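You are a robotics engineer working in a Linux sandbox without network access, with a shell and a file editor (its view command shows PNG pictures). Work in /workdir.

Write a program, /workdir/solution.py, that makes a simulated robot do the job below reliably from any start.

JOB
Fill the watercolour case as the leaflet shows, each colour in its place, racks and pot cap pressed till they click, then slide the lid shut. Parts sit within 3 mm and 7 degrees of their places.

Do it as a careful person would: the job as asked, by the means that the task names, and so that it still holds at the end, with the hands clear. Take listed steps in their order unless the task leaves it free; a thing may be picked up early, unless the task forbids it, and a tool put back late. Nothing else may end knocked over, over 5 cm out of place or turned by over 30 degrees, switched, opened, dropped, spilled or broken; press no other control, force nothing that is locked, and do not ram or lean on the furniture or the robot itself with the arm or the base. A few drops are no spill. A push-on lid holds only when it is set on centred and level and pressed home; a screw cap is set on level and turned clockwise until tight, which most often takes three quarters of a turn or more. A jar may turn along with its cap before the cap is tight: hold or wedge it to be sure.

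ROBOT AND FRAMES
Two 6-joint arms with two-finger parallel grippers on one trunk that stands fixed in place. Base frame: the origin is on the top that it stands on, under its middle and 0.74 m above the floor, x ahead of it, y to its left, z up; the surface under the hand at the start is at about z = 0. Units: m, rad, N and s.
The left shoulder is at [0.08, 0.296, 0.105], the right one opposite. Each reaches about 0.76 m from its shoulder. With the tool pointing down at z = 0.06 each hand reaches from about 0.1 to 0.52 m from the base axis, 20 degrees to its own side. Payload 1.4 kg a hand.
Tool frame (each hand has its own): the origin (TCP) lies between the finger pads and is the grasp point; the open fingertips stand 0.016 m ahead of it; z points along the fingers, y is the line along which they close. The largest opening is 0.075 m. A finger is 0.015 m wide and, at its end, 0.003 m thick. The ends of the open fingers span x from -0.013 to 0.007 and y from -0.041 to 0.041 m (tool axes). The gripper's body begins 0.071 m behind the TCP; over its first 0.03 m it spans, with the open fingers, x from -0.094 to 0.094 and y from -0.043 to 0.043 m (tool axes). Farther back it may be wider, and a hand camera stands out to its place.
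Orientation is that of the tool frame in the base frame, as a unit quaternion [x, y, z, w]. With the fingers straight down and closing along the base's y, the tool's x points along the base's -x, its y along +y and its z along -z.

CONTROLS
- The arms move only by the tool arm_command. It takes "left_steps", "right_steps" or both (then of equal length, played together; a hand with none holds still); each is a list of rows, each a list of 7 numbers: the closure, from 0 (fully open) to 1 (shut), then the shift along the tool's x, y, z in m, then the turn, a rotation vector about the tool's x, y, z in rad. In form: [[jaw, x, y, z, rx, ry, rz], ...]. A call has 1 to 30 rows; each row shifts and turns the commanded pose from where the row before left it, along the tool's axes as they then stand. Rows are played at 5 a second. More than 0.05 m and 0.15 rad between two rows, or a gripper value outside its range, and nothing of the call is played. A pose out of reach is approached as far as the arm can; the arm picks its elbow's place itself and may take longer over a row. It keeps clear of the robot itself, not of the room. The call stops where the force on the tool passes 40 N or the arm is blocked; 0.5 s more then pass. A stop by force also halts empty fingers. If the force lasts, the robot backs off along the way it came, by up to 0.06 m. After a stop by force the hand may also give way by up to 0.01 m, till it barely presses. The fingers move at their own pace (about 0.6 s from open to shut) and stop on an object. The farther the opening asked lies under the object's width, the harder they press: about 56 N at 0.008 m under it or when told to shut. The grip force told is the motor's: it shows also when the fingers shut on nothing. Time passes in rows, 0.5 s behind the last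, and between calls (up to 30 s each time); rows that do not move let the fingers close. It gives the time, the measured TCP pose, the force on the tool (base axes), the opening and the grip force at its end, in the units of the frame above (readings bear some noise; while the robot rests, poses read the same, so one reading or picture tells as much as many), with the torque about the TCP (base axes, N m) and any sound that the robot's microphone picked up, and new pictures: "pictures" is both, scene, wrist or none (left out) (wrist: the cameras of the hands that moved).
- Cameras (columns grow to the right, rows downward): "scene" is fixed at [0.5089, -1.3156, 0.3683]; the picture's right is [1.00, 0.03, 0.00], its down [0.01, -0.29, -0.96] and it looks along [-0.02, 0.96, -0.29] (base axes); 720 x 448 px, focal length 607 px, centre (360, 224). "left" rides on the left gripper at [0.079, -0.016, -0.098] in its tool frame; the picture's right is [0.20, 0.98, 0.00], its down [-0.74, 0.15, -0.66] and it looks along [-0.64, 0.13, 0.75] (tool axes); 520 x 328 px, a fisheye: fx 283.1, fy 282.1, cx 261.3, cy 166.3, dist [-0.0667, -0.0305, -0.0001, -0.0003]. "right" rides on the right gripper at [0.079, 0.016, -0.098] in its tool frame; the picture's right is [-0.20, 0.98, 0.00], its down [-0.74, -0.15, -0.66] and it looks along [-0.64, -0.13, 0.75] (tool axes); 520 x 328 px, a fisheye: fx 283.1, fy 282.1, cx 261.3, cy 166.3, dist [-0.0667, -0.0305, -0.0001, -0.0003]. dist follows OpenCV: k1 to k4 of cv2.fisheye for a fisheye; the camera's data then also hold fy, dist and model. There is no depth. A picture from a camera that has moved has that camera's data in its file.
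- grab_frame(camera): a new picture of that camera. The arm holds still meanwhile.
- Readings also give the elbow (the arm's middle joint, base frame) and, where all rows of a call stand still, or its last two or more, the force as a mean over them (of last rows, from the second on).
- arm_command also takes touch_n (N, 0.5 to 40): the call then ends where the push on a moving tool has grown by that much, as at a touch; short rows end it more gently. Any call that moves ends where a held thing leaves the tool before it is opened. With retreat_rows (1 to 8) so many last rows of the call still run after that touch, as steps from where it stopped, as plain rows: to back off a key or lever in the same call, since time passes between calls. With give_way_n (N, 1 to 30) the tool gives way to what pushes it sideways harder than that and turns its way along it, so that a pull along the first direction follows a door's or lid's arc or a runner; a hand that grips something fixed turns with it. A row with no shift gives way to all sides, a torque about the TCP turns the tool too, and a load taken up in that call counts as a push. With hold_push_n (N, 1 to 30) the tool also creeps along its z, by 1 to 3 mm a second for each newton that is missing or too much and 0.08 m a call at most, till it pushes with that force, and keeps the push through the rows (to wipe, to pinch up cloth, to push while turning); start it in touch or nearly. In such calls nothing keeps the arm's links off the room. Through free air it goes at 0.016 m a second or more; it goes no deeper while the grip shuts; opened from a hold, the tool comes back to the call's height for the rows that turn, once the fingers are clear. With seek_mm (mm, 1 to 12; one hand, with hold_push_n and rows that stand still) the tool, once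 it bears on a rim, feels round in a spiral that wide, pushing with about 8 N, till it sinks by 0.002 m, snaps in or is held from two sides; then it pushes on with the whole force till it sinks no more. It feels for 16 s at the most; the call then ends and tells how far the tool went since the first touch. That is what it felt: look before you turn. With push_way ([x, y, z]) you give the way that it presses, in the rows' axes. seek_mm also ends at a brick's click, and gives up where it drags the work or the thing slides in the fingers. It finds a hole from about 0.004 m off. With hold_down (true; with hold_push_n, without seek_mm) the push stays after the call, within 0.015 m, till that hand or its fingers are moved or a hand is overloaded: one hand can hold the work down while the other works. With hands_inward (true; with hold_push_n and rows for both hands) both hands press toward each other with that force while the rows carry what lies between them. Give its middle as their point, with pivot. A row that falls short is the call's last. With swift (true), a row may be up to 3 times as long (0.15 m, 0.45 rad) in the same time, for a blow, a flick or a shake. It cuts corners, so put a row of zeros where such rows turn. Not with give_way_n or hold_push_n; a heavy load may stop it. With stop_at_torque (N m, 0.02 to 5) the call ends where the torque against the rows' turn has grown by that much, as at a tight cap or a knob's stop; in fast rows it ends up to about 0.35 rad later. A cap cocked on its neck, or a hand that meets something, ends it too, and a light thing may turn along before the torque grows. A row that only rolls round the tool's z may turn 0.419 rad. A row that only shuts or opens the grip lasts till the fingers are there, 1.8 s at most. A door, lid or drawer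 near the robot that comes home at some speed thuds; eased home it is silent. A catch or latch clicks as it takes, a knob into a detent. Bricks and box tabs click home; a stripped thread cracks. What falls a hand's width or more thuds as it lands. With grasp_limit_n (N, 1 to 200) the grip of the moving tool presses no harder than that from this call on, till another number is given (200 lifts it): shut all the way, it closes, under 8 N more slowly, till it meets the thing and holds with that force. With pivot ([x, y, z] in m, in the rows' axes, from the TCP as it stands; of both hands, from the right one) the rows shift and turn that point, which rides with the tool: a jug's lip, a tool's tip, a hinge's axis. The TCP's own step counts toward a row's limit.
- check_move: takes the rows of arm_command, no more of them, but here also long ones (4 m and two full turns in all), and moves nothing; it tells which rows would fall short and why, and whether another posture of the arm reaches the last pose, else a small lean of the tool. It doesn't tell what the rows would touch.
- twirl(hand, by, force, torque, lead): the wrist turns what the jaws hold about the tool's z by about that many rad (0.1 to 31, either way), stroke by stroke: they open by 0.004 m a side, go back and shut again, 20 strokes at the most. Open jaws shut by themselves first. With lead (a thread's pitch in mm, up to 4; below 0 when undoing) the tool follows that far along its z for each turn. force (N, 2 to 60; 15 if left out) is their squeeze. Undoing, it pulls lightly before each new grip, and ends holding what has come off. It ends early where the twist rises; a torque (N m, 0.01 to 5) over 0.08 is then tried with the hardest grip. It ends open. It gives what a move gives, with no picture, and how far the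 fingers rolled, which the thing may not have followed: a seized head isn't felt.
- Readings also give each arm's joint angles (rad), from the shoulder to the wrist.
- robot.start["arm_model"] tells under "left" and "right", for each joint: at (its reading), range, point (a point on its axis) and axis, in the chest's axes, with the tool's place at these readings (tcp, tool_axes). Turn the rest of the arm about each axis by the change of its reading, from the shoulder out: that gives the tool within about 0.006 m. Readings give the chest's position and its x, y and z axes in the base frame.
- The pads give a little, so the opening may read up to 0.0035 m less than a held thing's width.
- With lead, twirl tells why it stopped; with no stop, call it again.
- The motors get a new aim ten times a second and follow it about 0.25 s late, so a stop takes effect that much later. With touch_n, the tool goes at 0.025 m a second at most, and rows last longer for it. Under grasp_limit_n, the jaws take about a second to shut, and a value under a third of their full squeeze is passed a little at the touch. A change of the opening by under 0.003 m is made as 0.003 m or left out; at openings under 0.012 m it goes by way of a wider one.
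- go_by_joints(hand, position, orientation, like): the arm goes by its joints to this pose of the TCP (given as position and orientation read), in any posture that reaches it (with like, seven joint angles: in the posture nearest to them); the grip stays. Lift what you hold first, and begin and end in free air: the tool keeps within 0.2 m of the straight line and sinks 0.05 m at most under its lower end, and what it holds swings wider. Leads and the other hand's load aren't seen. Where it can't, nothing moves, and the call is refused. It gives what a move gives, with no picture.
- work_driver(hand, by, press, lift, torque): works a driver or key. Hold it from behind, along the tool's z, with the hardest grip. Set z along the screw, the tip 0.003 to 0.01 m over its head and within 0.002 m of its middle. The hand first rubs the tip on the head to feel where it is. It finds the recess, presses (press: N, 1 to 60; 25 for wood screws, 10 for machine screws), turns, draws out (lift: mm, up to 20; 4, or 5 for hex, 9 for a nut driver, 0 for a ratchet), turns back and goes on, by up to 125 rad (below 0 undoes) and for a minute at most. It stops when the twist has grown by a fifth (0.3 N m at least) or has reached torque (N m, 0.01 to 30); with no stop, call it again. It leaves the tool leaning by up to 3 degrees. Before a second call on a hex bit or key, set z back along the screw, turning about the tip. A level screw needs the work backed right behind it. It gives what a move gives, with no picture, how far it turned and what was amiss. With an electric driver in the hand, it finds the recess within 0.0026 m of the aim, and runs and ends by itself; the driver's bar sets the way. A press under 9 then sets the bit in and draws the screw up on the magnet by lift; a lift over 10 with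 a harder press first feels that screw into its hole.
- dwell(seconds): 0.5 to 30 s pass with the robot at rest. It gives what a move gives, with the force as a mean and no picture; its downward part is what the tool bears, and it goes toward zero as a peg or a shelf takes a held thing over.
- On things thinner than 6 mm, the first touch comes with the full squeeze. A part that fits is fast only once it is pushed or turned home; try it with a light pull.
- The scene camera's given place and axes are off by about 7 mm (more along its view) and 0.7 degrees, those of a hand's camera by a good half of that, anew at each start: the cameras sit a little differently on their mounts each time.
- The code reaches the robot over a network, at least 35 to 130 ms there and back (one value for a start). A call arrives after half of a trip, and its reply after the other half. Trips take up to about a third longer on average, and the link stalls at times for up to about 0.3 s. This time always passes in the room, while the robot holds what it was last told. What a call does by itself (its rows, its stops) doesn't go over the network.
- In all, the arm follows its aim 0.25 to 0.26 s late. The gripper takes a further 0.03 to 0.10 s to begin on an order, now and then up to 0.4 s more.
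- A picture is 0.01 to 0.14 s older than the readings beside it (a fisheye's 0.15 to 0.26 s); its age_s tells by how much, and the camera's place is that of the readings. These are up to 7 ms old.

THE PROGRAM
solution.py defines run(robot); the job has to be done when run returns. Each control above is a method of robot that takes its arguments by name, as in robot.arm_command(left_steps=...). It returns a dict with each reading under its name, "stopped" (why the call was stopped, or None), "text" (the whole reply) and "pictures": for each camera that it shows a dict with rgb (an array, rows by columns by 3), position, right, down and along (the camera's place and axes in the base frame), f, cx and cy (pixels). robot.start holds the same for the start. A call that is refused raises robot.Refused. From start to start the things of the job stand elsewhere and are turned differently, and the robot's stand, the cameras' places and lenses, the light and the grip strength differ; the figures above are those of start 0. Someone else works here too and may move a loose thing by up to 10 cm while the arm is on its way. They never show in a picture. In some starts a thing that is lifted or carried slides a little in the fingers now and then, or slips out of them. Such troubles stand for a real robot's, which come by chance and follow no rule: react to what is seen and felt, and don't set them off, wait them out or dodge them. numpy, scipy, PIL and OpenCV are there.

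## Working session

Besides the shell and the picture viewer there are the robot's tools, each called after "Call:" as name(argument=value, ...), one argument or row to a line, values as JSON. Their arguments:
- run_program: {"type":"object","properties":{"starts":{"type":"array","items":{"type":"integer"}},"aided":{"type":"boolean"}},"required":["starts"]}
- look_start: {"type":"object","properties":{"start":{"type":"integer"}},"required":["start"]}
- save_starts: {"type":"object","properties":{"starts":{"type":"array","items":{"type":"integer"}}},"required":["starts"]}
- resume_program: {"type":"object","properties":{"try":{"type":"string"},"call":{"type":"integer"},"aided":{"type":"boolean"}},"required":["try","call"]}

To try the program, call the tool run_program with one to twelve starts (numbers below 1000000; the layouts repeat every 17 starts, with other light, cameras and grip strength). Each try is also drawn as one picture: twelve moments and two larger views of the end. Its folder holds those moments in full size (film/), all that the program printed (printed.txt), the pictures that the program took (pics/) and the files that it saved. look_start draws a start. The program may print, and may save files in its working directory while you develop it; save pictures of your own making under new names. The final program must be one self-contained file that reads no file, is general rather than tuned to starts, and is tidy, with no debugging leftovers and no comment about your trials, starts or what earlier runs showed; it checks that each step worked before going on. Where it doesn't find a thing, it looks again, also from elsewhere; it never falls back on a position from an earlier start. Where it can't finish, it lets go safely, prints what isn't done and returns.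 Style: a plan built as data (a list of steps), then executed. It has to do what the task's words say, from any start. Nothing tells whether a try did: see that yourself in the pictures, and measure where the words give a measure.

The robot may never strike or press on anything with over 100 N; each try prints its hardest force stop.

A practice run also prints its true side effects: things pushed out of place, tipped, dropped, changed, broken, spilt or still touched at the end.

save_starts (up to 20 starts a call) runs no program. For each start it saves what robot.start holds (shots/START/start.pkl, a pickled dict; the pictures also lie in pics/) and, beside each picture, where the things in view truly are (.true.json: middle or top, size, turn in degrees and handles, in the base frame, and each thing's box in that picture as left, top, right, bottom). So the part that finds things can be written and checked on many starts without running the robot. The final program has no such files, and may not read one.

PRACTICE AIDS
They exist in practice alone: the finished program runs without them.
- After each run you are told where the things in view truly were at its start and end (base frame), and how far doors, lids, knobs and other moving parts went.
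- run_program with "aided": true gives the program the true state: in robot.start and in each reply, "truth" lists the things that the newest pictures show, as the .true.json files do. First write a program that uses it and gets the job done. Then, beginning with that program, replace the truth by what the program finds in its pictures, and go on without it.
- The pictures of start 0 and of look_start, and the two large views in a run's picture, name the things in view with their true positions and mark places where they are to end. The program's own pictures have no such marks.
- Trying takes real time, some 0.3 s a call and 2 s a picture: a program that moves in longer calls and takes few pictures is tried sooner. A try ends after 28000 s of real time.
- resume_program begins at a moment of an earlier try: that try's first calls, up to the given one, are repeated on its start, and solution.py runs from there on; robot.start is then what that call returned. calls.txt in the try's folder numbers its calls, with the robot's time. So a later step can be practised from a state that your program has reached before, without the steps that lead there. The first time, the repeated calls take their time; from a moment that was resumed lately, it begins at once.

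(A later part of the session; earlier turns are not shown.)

Call:
run_program(
  starts=[0,9,4,7],
)

```text
start 0: the program ran to its end; ended at 355 s after 219 calls; force stops 0; side effects: paints rack1 is still touched; picture: runs/051_start0/film.png
truly, at the start (base frame, m): watercolour case middle [0.394, -0.317, 0.026], turned 71.0 degrees; paint pan middle [0.171, -0.229, 0.013], turned 55.0 degrees; paint pan middle [0.207, -0.104, 0.013], turned -45.0 degrees; paint pan middle [0.194, -0.061, 0.013], turned 137.0 degrees; paint pan middle [0.209, -0.199, 0.013], turned -113.0 degrees; paint pan middle [0.206, 0.014, 0.013], turned 133.0 degrees; paint pan middle [0.161, -0.294, 0.007], turned -25.0 degrees; paint pan middle [0.255, 0.076, 0.013], turned 75.0 degrees; paint pan middle [0.109, -0.178, 0.013], turned -159.0 degrees; paint pan middle [0.156, -0.003, 0.013], turned -171.0 degrees; mixing well middle [0.504, -0.503, 0.015], turned -45.0 degrees; mixing well middle [0.708, -0.622, 0.015], turned 32.0 degrees; rinsing pot middle [0.52, -0.76, 0.012], turned -139.0 degrees; travel brush middle [0.621, -0.54, 0.018], turned -45.0 degrees; sliding lid middle [0.698, -0.462, 0.025], turned -45.0 degrees; pan rack middle [0.308, -0.004, 0.011], turned -45.0 degrees
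truly, at the end (base frame, m): watercolour case middle [0.393, -0.317, 0.026], turned 71.0 degrees; paint pan middle [0.171, -0.229, 0.013], turned 55.0 degrees; paint pan middle [0.207, -0.104, 0.013], turned -45.0 degrees; paint pan middle [0.051, -0.128, 0.012], turned -8.0 degrees; paint pan middle [0.194, -0.061, 0.013], turned 137.0 degrees; paint pan middle [0.209, -0.199, 0.013], turned -113.0 degrees; paint pan middle [0.206, 0.014, 0.013], turned 133.0 degrees; paint pan middle [0.161, -0.294, 0.007], turned -25.0 degrees; paint pan middle [0.255, 0.076, 0.013], turned 75.0 degrees; paint pan middle [0.109, -0.178, 0.013], turned -159.0 degrees; paint pan middle [0.156, -0.003, 0.013], turned -171.0 degrees; mixing well middle [0.504, -0.503, 0.015], turned -45.0 degrees; mixing well middle [0.708, -0.622, 0.015], turned 32.0 degrees; rinsing pot middle [0.52, -0.76, 0.012], turned -139.0 degrees; travel brush middle [0.621, -0.54, 0.018], turned -45.0 degrees; sliding lid middle [0.698, -0.462, 0.025], turned -45.0 degrees

start 9: the program ran to its end; ended at 384 s after 232 calls; force stops 0; side effects: paints rack1 is still touched; picture: runs/051_start9/film.png
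truly, at the start (base frame, m): watercolour case middle [0.352, 0.247, 0.026], turned 31.0 degrees; paint pan middle [0.197, 0.564, 0.012], turned -104.0 degrees; paint pan middle [0.349, 0.553, 0.013], turned 13.0 degrees; paint pan middle [0.203, 0.408, 0.013], turned 91.0 degrees; paint pan middle [0.376, 0.617, 0.013], turned -70.0 degrees; paint pan middle [0.272, 0.468, 0.013], turned -49.0 degrees; paint pan middle [0.508, 0.417, 0.013], turned -50.0 degrees; paint pan middle [0.204, 0.655, 0.013], turned -19.0 degrees; paint pan middle [0.453, 0.657, 0.013], turned -177.0 degrees; paint pan middle [0.132, 0.432, 0.007], turned -85.0 degrees; paint pan middle [0.407, 0.492, 0.013], turned -74.0 degrees; mixing well middle [0.254, -0.013, 0.015], turned 78.0 degrees; mixing well middle [0.117, -0.051, 0.009], turned 151.0 degrees; rinsing pot middle [0.131, -0.177, 0.012], turned 52.0 degrees; travel brush middle [0.307, -0.071, 0.018], turned -90.0 degrees; sliding lid middle [0.433, -0.031, 0.025], turned 89.0 degrees
truly, at the end (base frame, m): watercolour case middle [0.352, 0.247, 0.026], turned 31.0 degrees; paint pan middle [0.197, 0.564, 0.012], turned -104.0 degrees; paint pan middle [0.349, 0.553, 0.013], turned 13.0 degrees; paint pan middle [0.203, 0.408, 0.013], turned 91.0 degrees; paint pan middle [0.376, 0.617, 0.013], turned -70.0 degrees; paint pan middle [0.272, 0.468, 0.013], turned -49.0 degrees; paint pan middle [0.508, 0.417, 0.013], turned -50.0 degrees; paint pan middle [0.204, 0.655, 0.013], turned -19.0 degrees; paint pan middle [0.453, 0.657, 0.013], turned -177.0 degrees; paint pan middle [0.132, 0.432, 0.007], turned -85.0 degrees; paint pan middle [0.407, 0.492, 0.013], turned -74.0 degrees; mixing well middle [0.117, -0.051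, 0.009], turned 151.0 degrees; rinsing pot middle [0.131, -0.177, 0.012], turned 52.0 degrees; travel brush middle [0.307, -0.071, 0.018], turned -90.0 degrees; sliding lid middle [0.433, -0.031, 0.025], turned 89.0 degrees; pan rack middle [0.496, 0.541, 0.011], turned -127.0 degrees

start 4: the program ran to its end; ended at 357 s after 219 calls; force stops 0; side effects: paints rack0 is still touched; picture: runs/051_start4/film.png
truly, at the start (base frame, m): watercolour case middle [0.37, -0.366, 0.026], turned -62.0 degrees; paint pan middle [0.113, -0.042, 0.013], turned -13.0 degrees; paint pan middle [0.268, 0.104, 0.012], turned 152.0 degrees; paint pan middle [0.049, -0.103, 0.013], turned -104.0 degrees; paint pan middle [0.18, 0.004, 0.013], turned 41.0 degrees; paint pan middle [0.176, -0.262, 0.011], turned -175.0 degrees; paint pan middle [0.224, 0.066, 0.013], turned -121.0 degrees; paint pan middle [0.107, -0.115, 0.013], turned -57.0 degrees; paint pan middle [0.199, -0.103, 0.013], turned 35.0 degrees; paint pan middle [0.146, -0.071, 0.013], turned -72.0 degrees; paint pan middle [0.235, -0.134, 0.013], turned -174.0 degrees; mixing well middle [0.54, -0.551, 0.015], turned 135.0 degrees; mixing well middle [0.608, -0.612, 0.015], turned 54.0 degrees; rinsing pot middle [0.51, -0.763, 0.012], turned 55.0 degrees; travel brush middle [0.638, -0.549, 0.018], turned -44.0 degrees; sliding lid middle [0.715, -0.47, 0.025], turned -44.0 degrees
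truly, at the end (base frame, m): watercolour case middle [0.371, -0.366, 0.026], turned -62.0 degrees; paint pan middle [0.113, -0.042, 0.013], turned -13.0 degrees; paint pan middle [0.268, 0.104, 0.012], turned 152.0 degrees; paint pan middle [0.049, -0.103, 0.013], turned -104.0 degrees; paint pan middle [0.18, 0.004, 0.013], turned 41.0 degrees; paint pan middle [0.176, -0.262, 0.011], turned -175.0 degrees; paint pan middle [0.224, 0.066, 0.013], turned -121.0 degrees; paint pan middle [0.107, -0.115, 0.013], turned -57.0 degrees; paint pan middle [0.146, -0.071, 0.013], turned -72.0 degrees; paint pan middle [0.235, -0.134, 0.013], turned -174.0 degrees; mixing well middle [0.54, -0.551, 0.015], turned 135.0 degrees; mixing well middle [0.608, -0.612, 0.015], turned 54.0 degrees; rinsing pot middle [0.51, -0.763, 0.012], turned 55.0 degrees; travel brush middle [0.638, -0.549, 0.018], turned -44.0 degrees; sliding lid middle [0.715, -0.47, 0.025], turned -44.0 degrees; pan rack middle [0.328, -0.34, 0.072], turned 118.0 degrees

start 7: the program ran to its end; ended at 386 s after 238 calls; force stops 0; side effects: paints rack1 is still touched; picture: runs/051_start7/film.png
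truly, at the start (base frame, m): watercolour case middle [0.316, -0.227, 0.026], turned -113.0 degrees; paint pan middle [0.232, 0.203, 0.013], turned -27.0 degrees; paint pan middle [0.286, -0.01, 0.013], turned 93.0 degrees; paint pan middle [0.172, -0.015, 0.013], turned -32.0 degrees; paint pan middle [0.469, 0.126, 0.011], turned -54.0 degrees; paint pan middle [0.168, 0.176, 0.013], turned 179.0 degrees; paint pan middle [0.407, 0.177, 0.013], turned 117.0 degrees; paint pan middle [0.161, 0.135, 0.013], turned -96.0 degrees; paint pan middle [0.292, 0.145, 0.013], turned 29.0 degrees; paint pan middle [0.093, 0.0, 0.007], turned 17.0 degrees; paint pan middle [0.348, -0.036, 0.013], turned 176.0 degrees; mixing well middle [0.04, -0.422, 0.009], turned -58.0 degrees; mixing well middle [0.204, -0.523, 0.015], turned 150.0 degrees; rinsing pot middle [0.206, -0.592, 0.018], turned -12.0 degrees; travel brush middle [0.257, -0.521, 0.018], turned -90.0 degrees; sliding lid middle [0.409, -0.597, 0.025], turned 114.0 degrees
truly, at the end (base frame, m): watercolour case middle [0.314, -0.227, 0.026], turned -113.0 degrees; paint pan middle [0.232, 0.203, 0.013], turned -27.0 degrees; paint pan middle [0.286, -0.01, 0.013], turned 93.0 degrees; paint pan middle [0.172, -0.015, 0.013], turned -32.0 degrees; paint pan middle [0.469, 0.126, 0.011], turned -54.0 degrees; paint pan middle [0.168, 0.176, 0.013], turned 179.0 degrees; paint pan middle [0.407, 0.177, 0.013], turned 117.0 degrees; paint pan middle [0.161, 0.135, 0.013], turned -96.0 degrees; paint pan middle [0.292, 0.145, 0.013], turned 29.0 degrees; paint pan middle [0.093, 0.0, 0.007], turned 17.0 degrees; paint pan middle [0.348, -0.036, 0.013], turned 176.0 degrees; mixing well middle [0.04, -0.422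, 0.009], turned -58.0 degrees; mixing well middle [0.204, -0.523, 0.015], turned 150.0 degrees; rinsing pot middle [0.206, -0.592, 0.018], turned -12.0 degrees; travel brush middle [0.257, -0.521, 0.018], turned -90.0 degrees; sliding lid middle [0.409, -0.597, 0.025], turned 114.0 degrees
```

```bash
cd /workdir; for s in 0 9 4 7; do echo S$s; grep -E "RACK|CK" runs/051_start$s/notes.txt | cut -d' ' -f3- | cut -c1-150; done
```

```text
S0

(1, np.int64(-1)) 8 2.5 1.2 1.5 OFF [3.2 -5.3 1.2 | -0.8 -0.7 -0.3] t [-3.5 -3.8 -0.7] s [-0.4  0.1 -0.8] f [2.6 5.5 2.3] BAD
(-1, np.int64(-1)) 8 2.5 1.2 1.5 OFF [-0.5 -0.6 0.3 | 0.1 -0.2 -0.1] t [-5.2 -3.6 -1.7] s [ 1.9  0.1 -1.8] f [ 1.4  0.9 -0. ] OK
(1, np.int64(1)) 8 2.5 1.2 1.5 OFF [0.2 0.5 2.8 | -1.0 3.4 -0.3] t [-4.5 -3.8  3.6] s [ 1.  -0.5  1.9] f [1.  1.  1.6] OK
(-1, np.int64(1)) 8 2.5 1.2 1.5 OFF [-0.7 -0.1 3.6 | -1.3 -4.5 -0.1] t [-4.3 -3.1  4.4] s [2.3 0.8 3. ] f [2.4 0.8 2.9] OK
(1, np.int64(-1)) 8 4 0.7 1.0 OFF [0.1 -0.5 0.4 | -0.0 -0.1 -0.3] t [-3.8 -3.6 -0.3] s [-0.  -0.8 -1.5] f [ 0.1  0.3 -0. ] OK
(-1, np.int64(-1)) 8 4 0.7 1.0 OFF [-0.5 -0.5 0.3 | 0.0 -0.4 -0.2] t [-4.8 -3.9 -1.1] s [ 1.4  0.  -1.3] f [0.8 1.3 0.1] OK
(1, np.int64(1)) 8 4 0.7 1.0 OFF [-0.1 0.1 1.9 | -0.9 2.0 -0.1] t [-5.5 -2.3  4.3] s [0.6 0.3 1.4] f [0.1 0.6 0.5] OK
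(-1, np.int64(1)) 8 4 0.7 1.0 OFF [-0.8 0.2 3.1 | -0.6 -3.7 -0.3] t [-3.5 -1.6  3.6] s [-1.2 -0.9  2.2] f [1.5 1.3 1.8] OK
(1, np.int64(1)) 8 2.5 1.2 1.5 OFF [3.2 5.5 1.0 | 0.3 -0.7 0.7] t [-4.1 -3.8 -1.5] s [ 0.5 -0.8 -1.3] f [3.9 6.  0.8] BAD
(-1, np.int64(1)) 8 2.5 1.2 1.5 OFF [-0.7 -0.2 0.2 | -0.3 -0.6 -0.4] t [-3.1 -1.9 -1.8] s [ 0.9 -0.6 -1.6] f [ 1.   0.7 -0.9] OK
(1, np.int64(-1)) 8 2.5 1.2 1.5 OFF [0.0 -0.8 -0.1 | 0.4 0.1 -0.3] t [-4.  -5.8 -2.2] s [ 0.7  0.1 -2.1] f [ 1.3  1.  -0.7] OK
(-1, np.int64(-1)) 8 2.5 1.2 1.5 OFF [-0.8 -1.0 3.0 | 0.1 -4.5 -0.2] t [-4.7 -5.4  5.8] s [-1.3  1.   2.8] f [1.3 1.8 3.3] OK
(1, np.int64(1)) 8 4 0.7 1.0 OFF [-0.1 -0.3 0.0 | -0.1 0.0 0.1] t [-3.6 -2.9 -1.4] s [ 1.4 -0.4 -1.5] f [ 1.1  0.6 -1.1] OK
(-1, np.int64(1)) 8 4 0.7 1.0 OFF [-0.8 -0.2 0.2 | -0.2 -0.8 -0.3] t [-4.6 -3.3 -1.4] s [-1.8 -0.3 -1.9] f [-1.3  0.8 -1.1] OK
(1, np.int64(-1)) 8 4 0.7 1.0 OFF [-0.1 -0.7 -0.3 | 0.2 -0.4 0.0] t [-3.4 -4.1 -0.6] s [ 0.3 -0.4 -1.2] f [ 0.7  1.3 -0.4] OK
(-1, np.int64(-1)) 8 4 0.7 1.0 OFF [-0.8 -0.7 -0.1 | 0.2 -0.7 0.1] t [-4.9 -4.6 -1. ] s [-0.5 -0.1 -1.5] f [-0.5  1.2 -1. ] OK
S9

(1, np.int64(-1)) 8 2.5 1.2 1.5 OFF [0.3 -0.1 0.3 | 0.1 -0.2 -0.3] t [-5.8 -3.9 -1.4] s [-0.   0.7 -1.4] f [0.4 0.5 0. ] OK
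(-1, np.int64(-1)) 8 2.5 1.2 1.5 OFF [-3.4 -2.7 1.5 | -0.3 0.2 0.5] t [-4.6 -3.4 -1. ] s [ 2.   0.6 -0.9] f [4.  3.2 1.7] BAD
(1, np.int64(1)) 8 2.5 1.2 1.5 OFF [0.3 0.3 0.5 | -0.0 -0.1 0.4] t [-7.7  0.2 -1.5] s [ 0.6  1.3 -0.3] f [ 0.4  0.7 -0.4] OK
(-1, np.int64(1)) 8 2.5 1.2 1.5 OFF [-6.6 6.7 1.6 | 1.5 0.5 -0.4] t [-3.6 -1.7 -1.2] s [ 1.   1.  -0.6] f [6.8 7.1 1.8] BAD
(1, np.int64(-1)) 8 4 0.7 1.0 OFF [0.1 -0.2 0.5 | 0.4 0.1 -0.2] t [-5.2 -5.5 -1.1] s [ 0.2  0.6 -0.4] f [ 0.8  0.6 -0.1] OK
(-1, np.int64(-1)) 8 4 0.7 1.0 OFF [-0.5 -0.1 0.7 | 0.1 -0.8 0.1] t [-4.  -2.9 -0. ] s [ 1.4  1.  -0.5] f [1.1 0.4 0. ] OK
(1, np.int64(1)) 8 4 0.7 1.0 OFF [0.2 0.3 0.6 | -0.0 -0.1 0.3] t [-5.5 -0.4 -1.2] s [ 0.6  1.3 -0.2] f [ 0.1  0.3 -0.3] OK
(-1, np.int64(1)) 8 4 0.7 1.0 OFF [-0.4 0.4 0.6 | -0.2 -0.4 0.0] t [-3.4 -3.3 -0.6] s [ 1.2  1.1 -0.4] f [ 1.5  0.5 -0.3] OK
(1, np.int64(1)) 8 2.5 1.2 1.5 OFF [-5.6 0.9 10.3 | -0.4 10.7 -0.7] t [-4.5 -2.   6.4] s [-3.2 -0.3  5.2] f [-3.5 -0.5  6.7] BAD
(-1, np.int64(1)) 8 2.5 1.2 1.5 OFF [-0.6 0.3 1.4 | -0.8 -0.1 0.0] t [-2.7 -2.5 -1. ] s [-0.3 -0.3 -1.2] f [ 2.1  0.5 -0.2] OK
(1, np.int64(-1)) 8 2.5 1.2 1.5 OFF [0.3 -0.5 3.8 | -0.3 4.0 -0.1] t [-7.  -5.5  5. ] s [-0.1 -0.   1.6] f [ 0.6 -0.3  2.3] OK
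(-1, np.int64(-1)) 8 2.5 1.2 1.5 OFF [-2.0 -2.2 1.3 | -0.5 0.1 -0.2] t [-1.6 -5.2 -1.4] s [ 1.8  0.5 -1.6] f [3.4 2.1 1.1] BAD
(1, np.int64(1)) 8 4 0.7 1.0 OFF [1.6 4.0 1.7 | 0.3 -0.7 0.3] t [-5.6  0.9  0.1] s [-1.1  4.   0.2] f [0.7 4.1 0.7] BAD
(-1, np.int64(1)) 8 4 0.7 1.0 OFF [-3.6 3.6 1.7 | 0.3 0.4 -0.3] t [-1.5  0.7  0.3] s [2.1 2.3 0.8] f [4.1 3.8 1.2] BAD
(1, np.int64(-1)) 8 4 0.7 1.0 OFF [5.3 -5.6 2.3 | -1.8 0.4 -0.3] t [-8.4 -7.2  5.3] s [3.3 5.4 1.2] f [4.9 4.9 2.8] BAD
(-1, np.int64(-1)) 8 4 0.7 1.0 OFF [-0.9 -0.2 2.1 | -0.3 0.1 -0.1] t [-1.7 -5.3 -1.6] s [ 2.2  0.7 -1. ] f [ 2.4 -0.4  1.3] OK
S4

(1, np.int64(-1)) 8 2.5 1.2 1.5 OFF [-8.2 -1.4 10.9 | 0.8 10.9 1.0] t [-6.4  0.1  6.3] s [-4.4  1.5  5.8] f [-4.7 -0.5  7.8] BAD
(-1, np.int64(-1)) 8 2.5 1.2 1.5 OFF [-3.8 -8.1 3.4 | -1.2 2.0 0.4] t [-2.5 -0.5  0.7] s [ 2.9  3.7 -1.7] f [2.7 6.3 2.7] BAD
(1, np.int64(1)) 8 2.5 1.2 1.5 OFF [-1.6 -0.1 5.3 | 0.3 5.6 0.3] t [-6.3 -6.1  4.5] s [-0.9  1.2  3.8] f [-0.1  0.6  4. ] BAD
(-1, np.int64(1)) 8 2.5 1.2 1.5 OFF [-0.8 0.1 0.7 | -0.2 -0.1 -0.1] t [-2.2 -5.4 -0.9] s [ 1.5  1.4 -1.3] f [ 1.3  1.4 -0.3] OK
(1, np.int64(-1)) 8 4 0.7 1.0 OFF [-0.2 1.7 6.7 | 1.0 5.4 0.5] t [-5.8 -2.4  5.4] s [-0.7 -1.5  4.4] f [ 0.8 -2.6  5.4] BAD
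(-1, np.int64(-1)) 8 4 0.7 1.0 OFF [-0.7 -0.6 1.6 | 0.5 -0.1 0.1] t [-2.  -1.6 -0.3] s [ 0.8 -0.3 -1.1] f [ 0.9 -0.1  0.7] OK
(1, np.int64(1)) 8 4 0.7 1.0 OFF [-0.2 -0.4 3.7 | -0.1 4.5 0.4] t [-6.7 -7.4  2.8] s [-0.7 -0.8  2.2] f [ 0.  -0.1  2.9] OK
(-1, np.int64(1)) 8 4 0.7 1.0 OFF [-7.3 -0.1 1.6 | 0.4 -1.1 0.7] t [-1.9 -5.7 -0.9] s [ 1.   1.1 -1.4] f [0.7 0.5 0.8] BAD
(1, np.int64(1)) 8 2.5 1.2 1.5 OFF [-0.6 -0.2 1.7 | -0.5 1.1 0.4] t [-8.5 -7.3 -2.2] s [-4.1 -2.3 -2.2] f [-3.   1.   0.2] OK
(-1, np.int64(1)) 8 2.5 1.2 1.5 OFF [2.4 0.0 1.9 | 0.3 -0.3 0.2] t [-1.  -6.1 -1.4] s [ 1.1  1.6 -0.8] f [1.1 0.5 1.2] BAD
(1, np.int64(-1)) 8 2.5 1.2 1.5 OFF [-10.8 -1.6 5.3 | -0.2 3.6 0.8] t [-5.9 -3.3  5.5] s [ 0.8 -2.   3.7] f [3.4 0.7 2.3] BAD
(-1, np.int64(-1)) 8 2.5 1.2 1.5 OFF [-10.1 -6.5 2.8 | 1.4 -0.7 3.0] t [-1.5 -1.1  0.9] s [-1.3 -1.5 -0. ] f [1.  0.7 1.6] BAD
(1, np.int64(1)) 8 4 0.7 1.0 OFF [-5.7 -4.1 4.6 | -0.7 0.6 -0.2] t [-5.7 -7.1  2. ] s [-3.6 -4.4  1.9] f [-0.7 -3.4  2.8] BAD
(-1, np.int64(1)) 8 4 0.7 1.0 OFF [-6.4 1.4 16.7 | -2.9 -5.3 1.4] t [-5.1 -4.6  6.8] s [-3.7 -0.5  6.5] f [-4.4 -1.8  8.9] BAD
(1, np.int64(-1)) 8 4 0.7 1.0 OFF [-8.3 1.9 14.5 | 0.2 -0.4 -0.2] t [-5.7  0.   7.3] s [-4.5  1.   6.1] f [-4.3 -1.2 12. ] BAD
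(-1, np.int64(-1)) 8 4 0.7 1.0 OFF [9.8 0.0 4.4 | 0.4 -2.6 -0.9] t [-1.8  0.3  6.7] s [-1.3  0.5  5. ] f [-1.9 -0.8  4.5] BAD
S7

(1, np.int64(-1)) 8 2.5 1.2 1.5 OFF [-0.3 -0.1 0.5 | 0.9 0.4 -0.3] t [-1.9 -1.4 -0.3] s [-0.3 -0.5 -0.9] f [0.4 0.4 0.4] OK
(-1, np.int64(-1)) 8 2.5 1.2 1.5 OFF [-1.3 -0.2 6.4 | 0.5 -7.0 -0.4] t [-6.7 -1.1  6.4] s [1.4 1.  6.5] f [3.1 0.6 6.3] BAD
(1, np.int64(1)) 8 2.5 1.2 1.5 OFF [0.4 0.7 0.4 | 0.2 0.1 -0.1] t [-0.8 -6.5 -1.1] s [ 0.7  1.3 -0.9] f [ 0.6  1.4 -0.3] OK
(-1, np.int64(1)) 8 2.5 1.2 1.5 OFF [-0.3 0.5 5.0 | 0.2 -5.4 -0.5] t [-6.5 -7.9  5.3] s [0.8 0.7 4.6] f [1.1 0.6 4.7] OK
(1, np.int64(-1)) 8 4 0.7 1.0 OFF [1.1 -0.0 1.3 | 0.9 0.6 -0.3] t [-1.4 -1.1 -0.7] s [-0.6 -0.5 -0.8] f [-0.1 -0.8  0.1] OK
(-1, np.int64(-1)) 8 4 0.7 1.0 OFF [0.1 1.2 6.6 | 1.2 -5.3 -0.4] t [-7.9 -0.4  6.3] s [ 1.2 -0.8  5. ] f [ 2.4 -1.4  6.3] OK
(1, np.int64(1)) 8 4 0.7 1.0 OFF [0.8 0.7 1.4 | 0.6 0.6 -0.2] t [-1.3 -6.6 -1.6] s [ 1.   1.1 -0.8] f [ 0.7  0.6 -0.3] OK
(-1, np.int64(1)) 8 4 0.7 1.0 OFF [1.1 1.0 3.1 | 0.7 -3.3 -0.4] t [-7.1 -5.7  5.4] s [-0.   0.6  1.5] f [0.7 1.  2.3] OK
(1, np.int64(1)) 8 2.5 1.2 1.5 OFF [-0.3 0.5 1.0 | 0.1 0.1 -0.2] t [-0.8 -6.4 -1.6] s [-0.5 -0.8 -1.2] f [-0.3  1.1 -0.1] OK
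(-1, np.int64(1)) 8 2.5 1.2 1.5 OFF [-2.7 5.7 1.5 | 1.2 0.3 -0.9] t [-8.3 -7.2 -2.4] s [ 0.5 -0.  -2.1] f [3.  6.2 1.2] BAD
(1, np.int64(-1)) 8 2.5 1.2 1.5 OFF [-0.2 0.0 1.1 | 0.4 0.1 -0.4] t [-2.5 -1.3 -0.5] s [ 1.2  0.8 -0.1] f [0.9 1.4 0.2] OK
(-1, np.int64(-1)) 8 2.5 1.2 1.5 OFF [-1.1 1.6 4.0 | 1.7 -3.8 -0.0] t [-6.6 -3.3  4.9] s [2.2 0.4 4. ] f [ 2.3 -1.2  3.6] BAD
(1, np.int64(1)) 8 4 0.7 1.0 OFF [-0.7 0.5 2.0 | -0.1 0.7 0.1] t [-0.7 -6.3 -1.6] s [ 0.1  1.6 -0.4] f [-0.2  1.1  0.3] OK
(-1, np.int64(1)) 8 4 0.7 1.0 OFF [-0.6 4.9 1.1 | 0.9 0.2 -0.7] t [-6.9 -7.3 -2.6] s [2.9 5.2 1.7] f [1.3 5.5 1. ] BAD
(1, np.int64(-1)) 8 4 0.7 1.0 OFF [-4.2 1.8 -0.0 | 1.7 -0.7 -0.6] t [-2.5 -2.5 -0.2] s [-0.3 -1.   1. ] f [-2.4 -1.8  4.4] BAD
(-1, np.int64(-1)) 8 4 0.7 1.0 OFF [-1.9 0.4 -1.4 | 1.4 -0.5 -0.3] t [-7.2 -1.2 -1.2] s [-0.6  1.1 -0.7] f [ 0.1 -0.3 -1.5] BAD
```

```bash
cd /workdir && cat > t56.py <<'EOF'
from dl import *
np.set_printoptions(precision=1,suppress=True,linewidth=200)
for d in sorted(glob.glob('runs/%s*'%sys.argv[1])):
  L=pickle.load(open(d+'/log.pkl','rb'))['lags']
  for arm in ('left','right'):
    for kind in ('travel','glide'):
        rows=[[] for _ in range(6)]
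        for e in L:
            if e['arm']!=arm or e['force'].any() or e['z']<0.07 or e['still']<1 or (e['pace']==0.04)!=(kind=='travel'): continue
            P=np.vstack([e['q0'],e['path']]); q=P[-1]
            for j in range(6):
                dq=P[-1,j]-P[:-1,j][::-1]; s=np.sign(dq[0])
                run=0
                for a,b in zip(np.r_[0,dq],dq):
                    if (b-a)*s<0: break
                    run=abs(b)
                if run>0.035: rows[j].append((s,(e['aim']+e['droop']-e['motor'])[j]*1000,friction(q)[j]*1000))
        if len(rows[1])<5: continue
        out=[]
        for j,r in enumerate(rows):
            r=np.array(r)
            if len(r)<4: out.append('   -   '); continue
            A=np.c_[r[:,0],np.ones(len(r))]; y=r[:,1]-r[:,0]*r[:,2]
            c=np.linalg.solve(A.T@A+np.diag([0,1.]),A.T@y); out.append('%+5.1f %+5.1f (%.1f,%2d)'%(*c,np.std(y-A@c),len(r)))
        print(d[-7:],arm[0],kind[0],' | '.join(out))
EOF
python t56.py 051
```

```text
_start0 r t  -1.6  +0.0 (3.8,19) |  -1.0  +1.2 (3.7,13) |  +4.2  -1.6 (5.0,12) |  -0.1  -2.4 (4.2,14) |    -    |  +1.0  -1.1 (4.1,21)
_start0 r g    -    |  +0.3  +0.0 (2.7,17) |  +4.0  +0.0 (3.4,17) |  -0.9  +0.0 (2.3,17) |    -    |    -   
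_start4 r t  -1.0  +0.1 (3.9,22) |  -2.4  +2.5 (4.5,18) |  -0.2  -2.7 (5.7,16) |  +3.9  +0.9 (4.2,19) |    -    |  +1.6  +1.1 (3.0,21)
_start4 r g  +1.7  +0.0 (3.0, 9) |  -0.3  +0.0 (2.8,16) |  +3.2  +0.0 (2.4,17) |  +2.1  +0.0 (2.8,17) |    -    |  -0.0  +0.0 (2.7, 9)
_start7 l t  -2.5  +1.9 (7.7, 8) |  -2.1  +1.5 (2.1, 7) |  +0.6  +0.0 (5.2, 7) |  -0.4  -1.7 (4.5, 7) |    -    |  -3.9  +1.0 (8.4, 6)
_start7 r t  -0.4  -0.8 (4.7,23) |  -2.7  +2.6 (4.2,18) |  -1.5  -2.7 (7.9,18) |  +1.8  +1.1 (5.3,18) |    -    |  -0.9  +1.6 (3.6,20)
_start7 r g  +3.2  +0.0 (3.9,10) |  +3.0  +4.9 (3.1,17) |  +6.5  +0.0 (4.0,17) |  +6.0  +0.0 (3.8,17) |    -    |  +0.7  +0.0 (4.3,10)
_start9 l t  -2.2  +1.2 (5.4,21) |  +3.4  +3.7 (3.7,17) |  +7.2  -6.1 (7.7,17) |  +4.3  +2.9 (6.7,14) |    -    |  -1.6  -1.3 (3.7,22)
_start9 l g    -    |  +0.1  +0.0 (3.2,16) |  +3.4  +0.0 (3.4,17) |  +3.4  +0.0 (3.6,17) |    -    |    -   
```

```bash
cd /workdir && python - <<'EOF'
from ed import *
cut('d_arm','def friction(q):','class Arm:','')
sub('d_arm','''        self.aim, self.synced = self.motor.copy(), False
        self.opening''','''        self.aim, self.synced = self.motor.copy(), False
        self.rub, self.stops = np.ones(6), np.full(6, 2)    # each joint's friction over the usual, and from how many stops
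        self.opening''')
sub('d_arm','''    def strain(self''','''    def friction(self, q):
        """How far a moving motor trails its aim."""
        shoulder, _, wrist = np.abs(levers(q))
        return 0.001 * self.rub * (7, np.clip(66 * shoulder - 2, 8, 30), 18, 13 + 35 * wrist, 13, 14)

    def strain(self''')
cut('d_arm','        aims, last, play = [], self.q, self.way','    def glide(','''        aims, last, play, run = [], self.q, self.way, np.zeros(6)
        lead = np.clip(self.lag(), -0.7, 0.7)
        for q, force in zip(path, np.linspace(forces[0], forces[-1], len(path) + 1)[1:]):
            step = np.where(np.abs(q - last) > 0.002, q - last, 0)
            last, run = last + step, np.where(run * step < 0, 0, run) + step
            lead, play = (np.where(step, np.sign(step), old) for old in (lead, play))
            aims.append(q - self.bend(q - self.bend(q)) + PLAY * play + self.friction(q) * lead - self.droop(q)
                        + self.strain(q, point, force))
        self.play(aims, pace, still, **options)
        if still and not np.any(forces) and self.tool[2, 3] > 0.07:
            self.stops = self.stops + (np.abs(run) > 0.035)
            self.rub = self.rub * (1 + (np.abs(run) > 0.035) * np.clip(lead * self.lag() - 1, -0.7, 0.7) / self.stops)

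''')
sub('d_arm','''    def slack(self''','''    def lag(self):
        """How far the motors trail their aim, in units of their friction."""
        return (self.aim + self.droop(self.q) - self.motor) / self.friction(self.q)

    def slack(self''')
sub('d_arm',"np.clip(strain, -friction(self.q), friction(self.q))","np.clip(strain, -self.friction(self.q), self.friction(self.q))")
sub('h_survey',"(0.08, 0, 0, 0, 0, 0.15)","(0.08, 0, 0, 0, 0.12, 0.15)")
sub('dev.py',"z=arm.tool[2, 3]))","z=arm.tool[2, 3], friction=arm.friction(arm.q), rub=arm.rub))")
sub('t56.py',"friction(q)[j]","e['friction'][j]")
sub('t56.py',"        print(d[-7:],arm[0],kind[0],' | '.join(out))","        print(d[-7:],arm[0],kind[0],' | '.join(out),[e['rub'] for e in L if e['arm']==arm][-1].round(2).tolist() if kind=='glide' else '')")
EOF
cat > x22.py <<'EOF'
RESUME = None
def rack_in(w, arm, step, equal, view, corner, roll, pitch, down, side, end):
    room, part = w.room, arm.held
    w.spot_held(arm, view)
    case = w.spot_case(view)
    x, y = corner
    point = step.kind.half * (x, y, 0)
    def at(a, b, z, lean=1):
        return case @ step.T @ pose(point + MM * np.array([a * x, b * y, z])) @ rot(lean * DEG * np.array([-roll * y, pitch * x, 0])) @ pose(-point) @ equal @ inv(arm.hold)
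    tip = apply(arm.hold @ inv(equal), point)
    def F(a, b, c): return case[:3, :3] @ np.array([a * x, b * y, -c])
    def where(tag):
        T = inv(case @ step.T) @ arm.tool @ arm.hold @ inv(equal)
        return "%s %s" % (tag, (apply(T, point) - point) / MM * (x, y, 1))
    log = []
    arm.glide(at(-5, -7, 24), at(-5, -7, 6), still=0)
    arm.glide(at(-5, -7, 0), pace=0.003, forces=(NO_FORCE, F(0, 0, down)), point=tip); log.append(where("t"))
    arm.glide(at(1, -6, 0), pace=0.002, forces=(F(side, 0, down),), point=tip, still=0)
    arm.glide(at(1, 1, 0), pace=0.002, forces=(F(side, side, down),), point=tip); log.append(where("s"))
    arm.glide(at(0.5, 0.5, 0, end[0]), pace=0.004, forces=(F(end[1], end[1], end[2]),), point=tip, still=2); log.append(where("f"))
    view = room.look(arm)
    w.spot_held(arm, view)
    off = between(np.eye(4), inv(w.spot_case(view) @ step.T) @ view.tool @ arm.hold @ inv(equal))
    note("RACK", x, int(y), side, end, off, *log, "OK" if np.abs(off[:2]).max() < 0.0013 else "BAD")
    arm.push(NO_FORCE)
    view = w.draw_back(arm)
    arm.sync()
    return room.look(arm)
def experiment(w):
    global QUIET
    QUIET = True
    w.survey()
    checkpoint(w, "s1"); note("CK")
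    step = PLAN[1]; room = w.room
    part = w.part_for(step)
    move = first_move(room, w.hands, part, room.case.T @ step.T, w.hands)
    w.take(part, move); arm = move.arm
    for step in PLAN[1:3]:
        equal = inv(PLAN[1].T) @ inv(room.case.T) @ move.end if step is PLAN[1] else equal
        view = w.go(arm, hover(room.case.T @ step.T @ equal @ inv(arm.hold)))
        inner = -np.sign(step.seat[1])
        for roll, pitch, down, side, end in ((8, 4, 0.8, 0.7, (0, 0.3, 1.3)), (8, 4, 0.8, 0.7, (0.3, 0.4, 0.8)), (8, 4, 1.2, 1.0, (0, 0.2, 1.5))):
            for corner in ((1, inner), (-1, inner)):
                view = rack_in(w, arm, step, equal, view, corner, roll, pitch, down, side, end)
EOF
./build.sh dev.py x22.py
```

```text
(no output)
```

Call:
run_program(
  starts=[9,4,7],
)

```text
start 9: the program ran to its end; ended at 344 s after 204 calls; force stops 0; side effects: paints rack1 is still touched; picture: runs/052_start9/film.png
truly, at the start (base frame, m): watercolour case middle [0.352, 0.247, 0.026], turned 31.0 degrees; paint pan middle [0.197, 0.564, 0.012], turned -104.0 degrees; paint pan middle [0.349, 0.553, 0.013], turned 13.0 degrees; paint pan middle [0.203, 0.408, 0.013], turned 91.0 degrees; paint pan middle [0.376, 0.617, 0.013], turned -70.0 degrees; paint pan middle [0.272, 0.468, 0.013], turned -49.0 degrees; paint pan middle [0.508, 0.417, 0.013], turned -50.0 degrees; paint pan middle [0.204, 0.655, 0.013], turned -19.0 degrees; paint pan middle [0.453, 0.657, 0.013], turned -177.0 degrees; paint pan middle [0.132, 0.432, 0.007], turned -85.0 degrees; paint pan middle [0.407, 0.492, 0.013], turned -74.0 degrees; mixing well middle [0.254, -0.013, 0.015], turned 78.0 degrees; mixing well middle [0.117, -0.051, 0.009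], turned 151.0 degrees; rinsing pot middle [0.131, -0.177, 0.012], turned 52.0 degrees; travel brush middle [0.307, -0.071, 0.018], turned -90.0 degrees; sliding lid middle [0.433, -0.031, 0.025], turned 89.0 degrees
truly, at the end (base frame, m): watercolour case middle [0.352, 0.247, 0.026], turned 31.0 degrees; paint pan middle [0.197, 0.564, 0.012], turned -104.0 degrees; paint pan middle [0.349, 0.553, 0.013], turned 13.0 degrees; paint pan middle [0.203, 0.408, 0.013], turned 91.0 degrees; paint pan middle [0.376, 0.617, 0.013], turned -70.0 degrees; paint pan middle [0.272, 0.468, 0.013], turned -49.0 degrees; paint pan middle [0.508, 0.417, 0.013], turned -50.0 degrees; paint pan middle [0.204, 0.655, 0.013], turned -19.0 degrees; paint pan middle [0.453, 0.657, 0.013], turned -177.0 degrees; paint pan middle [0.132, 0.432, 0.007], turned -85.0 degrees; paint pan middle [0.407, 0.492, 0.013], turned -74.0 degrees; mixing well middle [0.117, -0.051, 0.009], turned 151.0 degrees; rinsing pot middle [0.131, -0.177, 0.012], turned 52.0 degrees; travel brush middle [0.307, -0.071, 0.018], turned -90.0 degrees; sliding lid middle [0.433, -0.031, 0.025], turned 89.0 degrees; pan rack middle [0.496, 0.541, 0.011], turned -127.0 degrees

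start 4: the program ran to its end; ended at 323 s after 192 calls; force stops 0; side effects: paints rack0 is still touched; picture: runs/052_start4/film.png
truly, at the start (base frame, m): watercolour case middle [0.37, -0.366, 0.026], turned -62.0 degrees; paint pan middle [0.113, -0.042, 0.013], turned -13.0 degrees; paint pan middle [0.268, 0.104, 0.012], turned 152.0 degrees; paint pan middle [0.049, -0.103, 0.013], turned -104.0 degrees; paint pan middle [0.18, 0.004, 0.013], turned 41.0 degrees; paint pan middle [0.176, -0.262, 0.011], turned -175.0 degrees; paint pan middle [0.224, 0.066, 0.013], turned -121.0 degrees; paint pan middle [0.107, -0.115, 0.013], turned -57.0 degrees; paint pan middle [0.199, -0.103, 0.013], turned 35.0 degrees; paint pan middle [0.146, -0.071, 0.013], turned -72.0 degrees; paint pan middle [0.235, -0.134, 0.013], turned -174.0 degrees; mixing well middle [0.54, -0.551, 0.015], turned 135.0 degrees; mixing well middle [0.608, -0.612, 0.015], turned 54.0 degrees; rinsing pot middle [0.51, -0.763, 0.012], turned 55.0 degrees; travel brush middle [0.638, -0.549, 0.018], turned -44.0 degrees; sliding lid middle [0.715, -0.47, 0.025], turned -44.0 degrees
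truly, at the end (base frame, m): watercolour case middle [0.371, -0.366, 0.026], turned -62.0 degrees; paint pan middle [0.113, -0.042, 0.013], turned -13.0 degrees; paint pan middle [0.268, 0.104, 0.012], turned 152.0 degrees; paint pan middle [0.049, -0.103, 0.013], turned -104.0 degrees; paint pan middle [0.18, 0.004, 0.013], turned 41.0 degrees; paint pan middle [0.176, -0.262, 0.011], turned -175.0 degrees; paint pan middle [0.224, 0.066, 0.013], turned -121.0 degrees; paint pan middle [0.107, -0.115, 0.013], turned -57.0 degrees; paint pan middle [0.146, -0.071, 0.013], turned -72.0 degrees; mixing well middle [0.54, -0.551, 0.015], turned 135.0 degrees; mixing well middle [0.608, -0.612, 0.015], turned 54.0 degrees; rinsing pot middle [0.51, -0.763, 0.012], turned 55.0 degrees; travel brush middle [0.638, -0.549, 0.018], turned -44.0 degrees; sliding lid middle [0.715, -0.47, 0.025], turned -44.0 degrees; pan rack middle [0.328, -0.341, 0.071], turned 118.0 degrees; pan rack middle [0.257, -0.054, 0.011], turned -45.0 degrees

start 7: the program ran to its end; ended at 292 s after 134 calls; force stops 0; side effects: paints rack1 is still touched; picture: runs/052_start7/film.png
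truly, at the start (base frame, m): watercolour case middle [0.316, -0.227, 0.026], turned -113.0 degrees; paint pan middle [0.232, 0.203, 0.013], turned -27.0 degrees; paint pan middle [0.286, -0.01, 0.013], turned 93.0 degrees; paint pan middle [0.172, -0.015, 0.013], turned -32.0 degrees; paint pan middle [0.469, 0.126, 0.011], turned -54.0 degrees; paint pan middle [0.168, 0.176, 0.013], turned 179.0 degrees; paint pan middle [0.407, 0.177, 0.013], turned 117.0 degrees; paint pan middle [0.161, 0.135, 0.013], turned -96.0 degrees; paint pan middle [0.292, 0.145, 0.013], turned 29.0 degrees; paint pan middle [0.093, 0.0, 0.007], turned 17.0 degrees; paint pan middle [0.348, -0.036, 0.013], turned 176.0 degrees; mixing well middle [0.04, -0.422, 0.009], turned -58.0 degrees; mixing well middle [0.204, -0.523, 0.015], turned 150.0 degrees; rinsing pot middle [0.206, -0.592, 0.018], turned -12.0 degrees; travel brush middle [0.257, -0.521, 0.018], turned -90.0 degrees; sliding lid middle [0.409, -0.597, 0.025], turned 114.0 degrees
truly, at the end (base frame, m): watercolour case middle [0.316, -0.227, 0.026], turned -113.0 degrees; paint pan middle [0.286, -0.01, 0.013], turned 93.0 degrees; paint pan middle [0.172, -0.015, 0.013], turned -32.0 degrees; paint pan middle [0.469, 0.126, 0.011], turned -54.0 degrees; paint pan middle [0.407, 0.177, 0.013], turned 117.0 degrees; paint pan middle [0.161, 0.135, 0.013], turned -96.0 degrees; paint pan middle [0.292, 0.145, 0.013], turned 29.0 degrees; paint pan middle [0.093, 0.0, 0.007], turned 17.0 degrees; paint pan middle [0.348, -0.036, 0.013], turned 176.0 degrees; mixing well middle [0.04, -0.422, 0.009], turned -58.0 degrees; mixing well middle [0.204, -0.523, 0.015], turned 150.0 degrees; rinsing pot middle [0.206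, -0.592, 0.018], turned -12.0 degrees; travel brush middle [0.257, -0.521, 0.018], turned -90.0 degrees; sliding lid middle [0.409, -0.597, 0.025], turned 114.0 degrees; pan rack middle [0.415, 0.08, 0.011], turned -90.0 degrees; pan rack middle [0.182, -0.124, 0.042], turned -115.0 degrees
File "solution.py", line 1422, in travel | arm.follow(self.route(arm, goal), **options) | File "solution.py", line 2667, in _spied_follow | _follow(arm, path, pace, still, forces, **k) | File "solution.py", line 974, in follow | self.play(aims, pace, still, **options) | File "solution.py", line 962, in play | raise Trouble(f"the {self.name} arm was stopped: {self.stopped or 'it fell short'}") | <run_path>.Trouble: the left arm was stopped: it fell short |
```

```bash
cd /workdir; for s in 9 4 7; do echo S$s; grep -E "RACK|>>" runs/052_start$s/notes.txt | cut -d' ' -f3- | cut -c1-330; done; python t56.py 052
```

```text
S9
1 -1 0.7 (0, 0.3, 1.3) [-0.4 -0.2 0.2 | 0.1 -0.2 -0.1] t [-5.6 -7.4 -0.4] s [-0.   0.6 -0.1] f [-0.5  0.6 -0.2] OK
-1 -1 0.7 (0, 0.3, 1.3) [-0.5 -0.1 0.3 | -0.1 -0.4 0.2] t [-5.3 -5.8 -0.3] s [ 0.   0.6 -1. ] f [0.8 0.4 0.1] OK
1 -1 0.7 (0.3, 0.4, 0.8) [5.4 1.0 1.8 | 3.2 -0.5 0.1] t [-6.  -7.6 -0.3] s [ 5.5 -1.4  0.6] f [ 5.  -1.   0.2] BAD
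-1 -1 0.7 (0.3, 0.4, 0.8) [-0.2 0.1 2.2 | 2.4 -1.4 0.0] t [-5.4 -6.9  0. ] s [ 0.9  0.8 -0.7] f [ 0.3  0.5 -0. ] OK
1 -1 1.0 (0, 0.2, 1.5) [-0.3 0.2 0.3 | 0.0 -0.4 -0.2] t [-6.2 -8.1 -1.3] s [ 0.3 -0.  -0.6] f [-0.7  0.4 -0.2] OK
-1 -1 1.0 (0, 0.2, 1.5) [0.1 -0.1 0.3 | 0.3 -0.4 -0.2] t [-6.  -7.6 -1. ] s [ 1.6  0.8 -0.1] f [ 0.3  0.1 -0.3] OK
1 1 0.7 (0, 0.3, 1.3) [-0.1 0.3 0.2 | -0.2 0.0 0.1] t [-7.4 -3.9 -1.1] s [ 0.4  0.2 -0.6] f [-0.5  0.1 -0.3] OK
-1 1 0.7 (0, 0.3, 1.3) [-0.1 0.3 0.0 | 0.2 -0.1 0.1] t [-4.9 -6.  -0.7] s [ 1.  1. -1.] f [ 0.6  0.9 -0.4] OK
1 1 0.7 (0.3, 0.4, 0.8) [0.4 0.4 2.6 | -2.7 1.4 -0.1] t [-6.6 -5.4 -1.3] s [-0.6  0.4 -1.2] f [ 0.3  0.5 -0.5] OK
-1 1 0.7 (0.3, 0.4, 0.8) [-0.5 0.9 2.7 | -2.3 -1.5 0.4] t [-4.5 -7.  -0.5] s [ 0.6  0.4 -1.5] f [ 1.4  0.7 -0.4] OK
1 1 1.0 (0, 0.2, 1.5) [-0.1 0.2 0.2 | -0.1 0.2 0.2] t [-6.7 -4.7 -1. ] s [ 0.2  0.8 -1.2] f [-0.6  1.3 -0.9] OK
-1 1 1.0 (0, 0.2, 1.5) [0.1 0.2 0.2 | -0.2 -0.0 0.2] t [-5.6 -7.2  0. ] s [ 1.4  1.3 -1.5] f [ 0.3  0.7 -0.8] OK
S4
1 -1 0.7 (0, 0.3, 1.3) [-9.1 -0.4 1.0 | 0.7 0.1 -0.2] t [-6.  -5.7 -0.6] s [ 0.4 -0.4 -0.9] f [0.7 0.1 0.2] BAD
-1 -1 0.7 (0, 0.3, 1.3) [-0.0 -0.4 1.0 | 0.4 -0.6 -0.6] t [-3.8 -6.  -1.2] s [ 0.3 -0.4 -1.6] f [ 0.2 -0.2  0.2] OK
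1 -1 0.7 (0.3, 0.4, 0.8) [0.4 -0.6 3.3 | 3.3 1.2 -0.3] t [-7.  -5.1 -1.1] s [ 0.8 -0.8 -1.3] f [0.6 0.1 0.2] OK
-1 -1 0.7 (0.3, 0.4, 0.8) [-1.1 -4.4 2.2 | 1.9 -1.1 -0.1] t [-5.8 -4.7 -1.4] s [ 0.6  0.1 -1.9] f [ 1.   3.7 -0.1] BAD
1 -1 1.0 (0, 0.2, 1.5) [-8.6 -0.4 1.2 | 0.8 -0.2 -0.2] t [-7.2 -5.7 -1.4] s [-0.1 -0.5 -1.4] f [ 0.2  0.5 -0. ] BAD
-1 -1 1.0 (0, 0.2, 1.5) [1.4 -1.6 1.4 | 0.6 -0.2 -0.2] t [-3.6 -5.5 -1.3] s [ 0.6 -0.4 -2. ] f [-1.8  0.4 -0.2] BAD
1 1 0.7 (0, 0.3, 1.3) [0.3 1.9 1.1 | -0.5 -0.5 0.1] t [-4.9 -9.  -1.1] s [3.2 0.6 0.6] f [1.9 2.5 0.2] BAD
-1 1 0.7 (0, 0.3, 1.3) [-0.6 -0.0 0.6 | -0.3 -0.4 -0.0] t [-5.7 -6.8 -0.5] s [-0.2 -0.  -1.1] f [-0.5 -0.1 -0.9] OK
1 1 0.7 (0.3, 0.4, 0.8) [-0.3 0.1 2.3 | -2.9 0.5 0.1] t [-4.6 -9.7 -1.1] s [ 0.9  0.2 -0.8] f [ 0.3  0.7 -0.2] OK
-1 1 0.7 (0.3, 0.4, 0.8) [-0.4 0.0 2.2 | -2.7 -1.5 -0.3] t [-6.3 -6.8 -0.6] s [-0.6  1.2 -1.1] f [-0.6  0.9 -1. ] OK
1 1 1.0 (0, 0.2, 1.5) [-0.6 -0.2 0.9 | -0.1 -0.4 0.1] t [-6.4 -6.8 -1.6] s [ 0.9 -0.6 -1.1] f [0.1 0.7 0.2] OK
-1 1 1.0 (0, 0.2, 1.5) [-0.3 0.0 0.6 | -0.8 -0.2 -0.0] t [-6.4 -6.9 -1.1] s [ 0.4  0.8 -1.2] f [-0.1  0.5 -0.6] OK
S7
 >> the left forearm leant on something, up to 4 N
 >> the left forearm leant on something, up to 4 N
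1 -1 0.7 (0, 0.3, 1.3) [-3.9 -0.2 4.5 | -0.2 -3.7 -2.2] t [-5.2 -4.3 22.2] s [-0.2 -1.5 23.8] f [-2.4  0.9  5.3] BAD
 >> the left forearm leant on something, up to 6 N
 >> the left forearm leant on something, up to 7 N
 >> the left forearm leant on something, up to 7 N
 >> the left forearm leant on something, up to 8 N
 >> the left forearm leant on something, up to 6 N
-1 -1 0.7 (0, 0.3, 1.3) [7.1 1.5 4.6 | -0.1 2.8 2.2] t [ 4.5 -7.1 22. ] s [ 7.  -6.8 24.5] f [0.1 0.4 2.2] BAD
 >> the left forearm leant on something, up to 5 N
 >> the left forearm leant on something, up to 5 N
 >> the left forearm leant on something, up to 8 N
 >> the left forearm leant on something, up to 7 N
 >> the left forearm leant on something, up to 4 N
 >> the left forearm leant on something, up to 6 N
 >> the left forearm leant on something, up to 7 N
1 -1 0.7 (0.3, 0.4, 0.8) [-2.1 -1.1 15.4 | 3.5 -1.6 -2.3] t [-8.6 -2.5 18.4] s [-7.5 -3.3 20.5] f [-3.3 -0.4 10.1] BAD
 >> the left forearm leant on something, up to 12 N
 >> the left forearm leant on something, up to 10 N
 >> the right forearm leant on something, up to 9 N
 >> the left forearm leant on something, up to 5 N
-1 -1 0.7 (0.3, 0.4, 0.8) [-3.0 1.1 15.3 | 3.4 1.1 0.7] t [ 0.1 -5.2 20.8] s [ 1.2 -4.6 23.5] f [ 0.2 -2.7  7.6] BAD
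 >> the left forearm leant on something, up to 14 N
 >> the left forearm leant on something, up to 9 N
 >> the right forearm leant on something, up to 8 N
 >> the left forearm leant on something, up to 7 N
 >> the left forearm leant on something, up to 5 N
 >> the left forearm leant on something, up to 8 N
 >> the left forearm leant on something, up to 8 N
1 -1 1.0 (0, 0.2, 1.5) [-2.4 0.8 6.2 | 0.3 -3.3 -1.0] t [-14.1  -6.6  19.3] s [-7.3 -6.7 20.8] f [-6.2 -0.4  2.8] BAD
 >> the left forearm leant on something, up to 7 N
 >> the left forearm leant on something, up to 7 N
 >> the left forearm leant on something, up to 9 N
 >> the left forearm leant on something, up to 8 N
 >> the left forearm leant on something, up to 7 N
 >> the left forearm leant on something, up to 8 N
 >> the left forearm leant on something, up to 6 N
-1 -1 1.0 (0, 0.2, 1.5) [4.3 -0.9 4.8 | 0.1 2.1 1.4] t [ 6.9 -7.1 21.1] s [10.  -6.3 23.4] f [-0.4  0.8  1.1] BAD
 >> the left forearm leant on something, up to 8 N
 >> the left forearm leant on something, up to 6 N
 >> the left forearm leant on something, up to 5 N
 >> left hand out of reach, approached as far as the arm can: row 1 (row 1: the arm would meet the other arm; short by 0.003 m and 0.0 rad) | the left forearm leant on something, up to 5 N
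_start4 r t  -0.7  +0.5 (3.5,23) |  -0.1  +2.6 (2.3,17) |  -0.4  -2.1 (4.1,16) |  +0.2  +0.8 (2.6,17) |  +0.1  +0.3 (3.0,15) |  +0.0  -0.0 (2.4,21) 
_start4 r g    -    |  +1.3  +0.0 (2.3,12) |  +1.3  +0.0 (3.7,13) |  -0.4  +0.0 (3.5,13) |    -    |    -    [0.7, 1.02, 0.94, 1.0, 1.24, 1.09]
_start7 l t  +3.1  +2.7 (4.6, 8) |  +1.2  +0.6 (3.9, 8) |  +1.1  +0.3 (4.5, 8) |  -0.8  +0.1 (2.5, 8) |  +0.3  +2.1 (0.5, 5) |  +0.6  -1.0 (4.0, 7) 
_start7 r t  -0.1  +0.3 (3.9,19) |  +0.2  +1.3 (4.9,13) |  +2.2  -2.3 (10.0,13) |  -0.8  -0.5 (6.7,12) |  -1.6  +2.5 (7.1,15) |  +0.5  -1.5 (4.5,16) 
_start9 l t  -2.1  -0.3 (4.4,22) |  +0.7  +1.3 (6.2,20) |  -0.4  +0.8 (10.8,20) |  +0.7  -1.9 (4.8,18) |  -0.5  -0.4 (5.4,14) |  -0.1  +0.7 (4.1,19) 
_start9 l g    -    |  +3.4  +0.0 (2.9,12) |  -0.4  +0.0 (3.4,13) |  +0.0  +0.0 (3.0,13) |    -    |    -    [0.64, 1.02, 0.88, 0.97, 1.13, 0.91]
```

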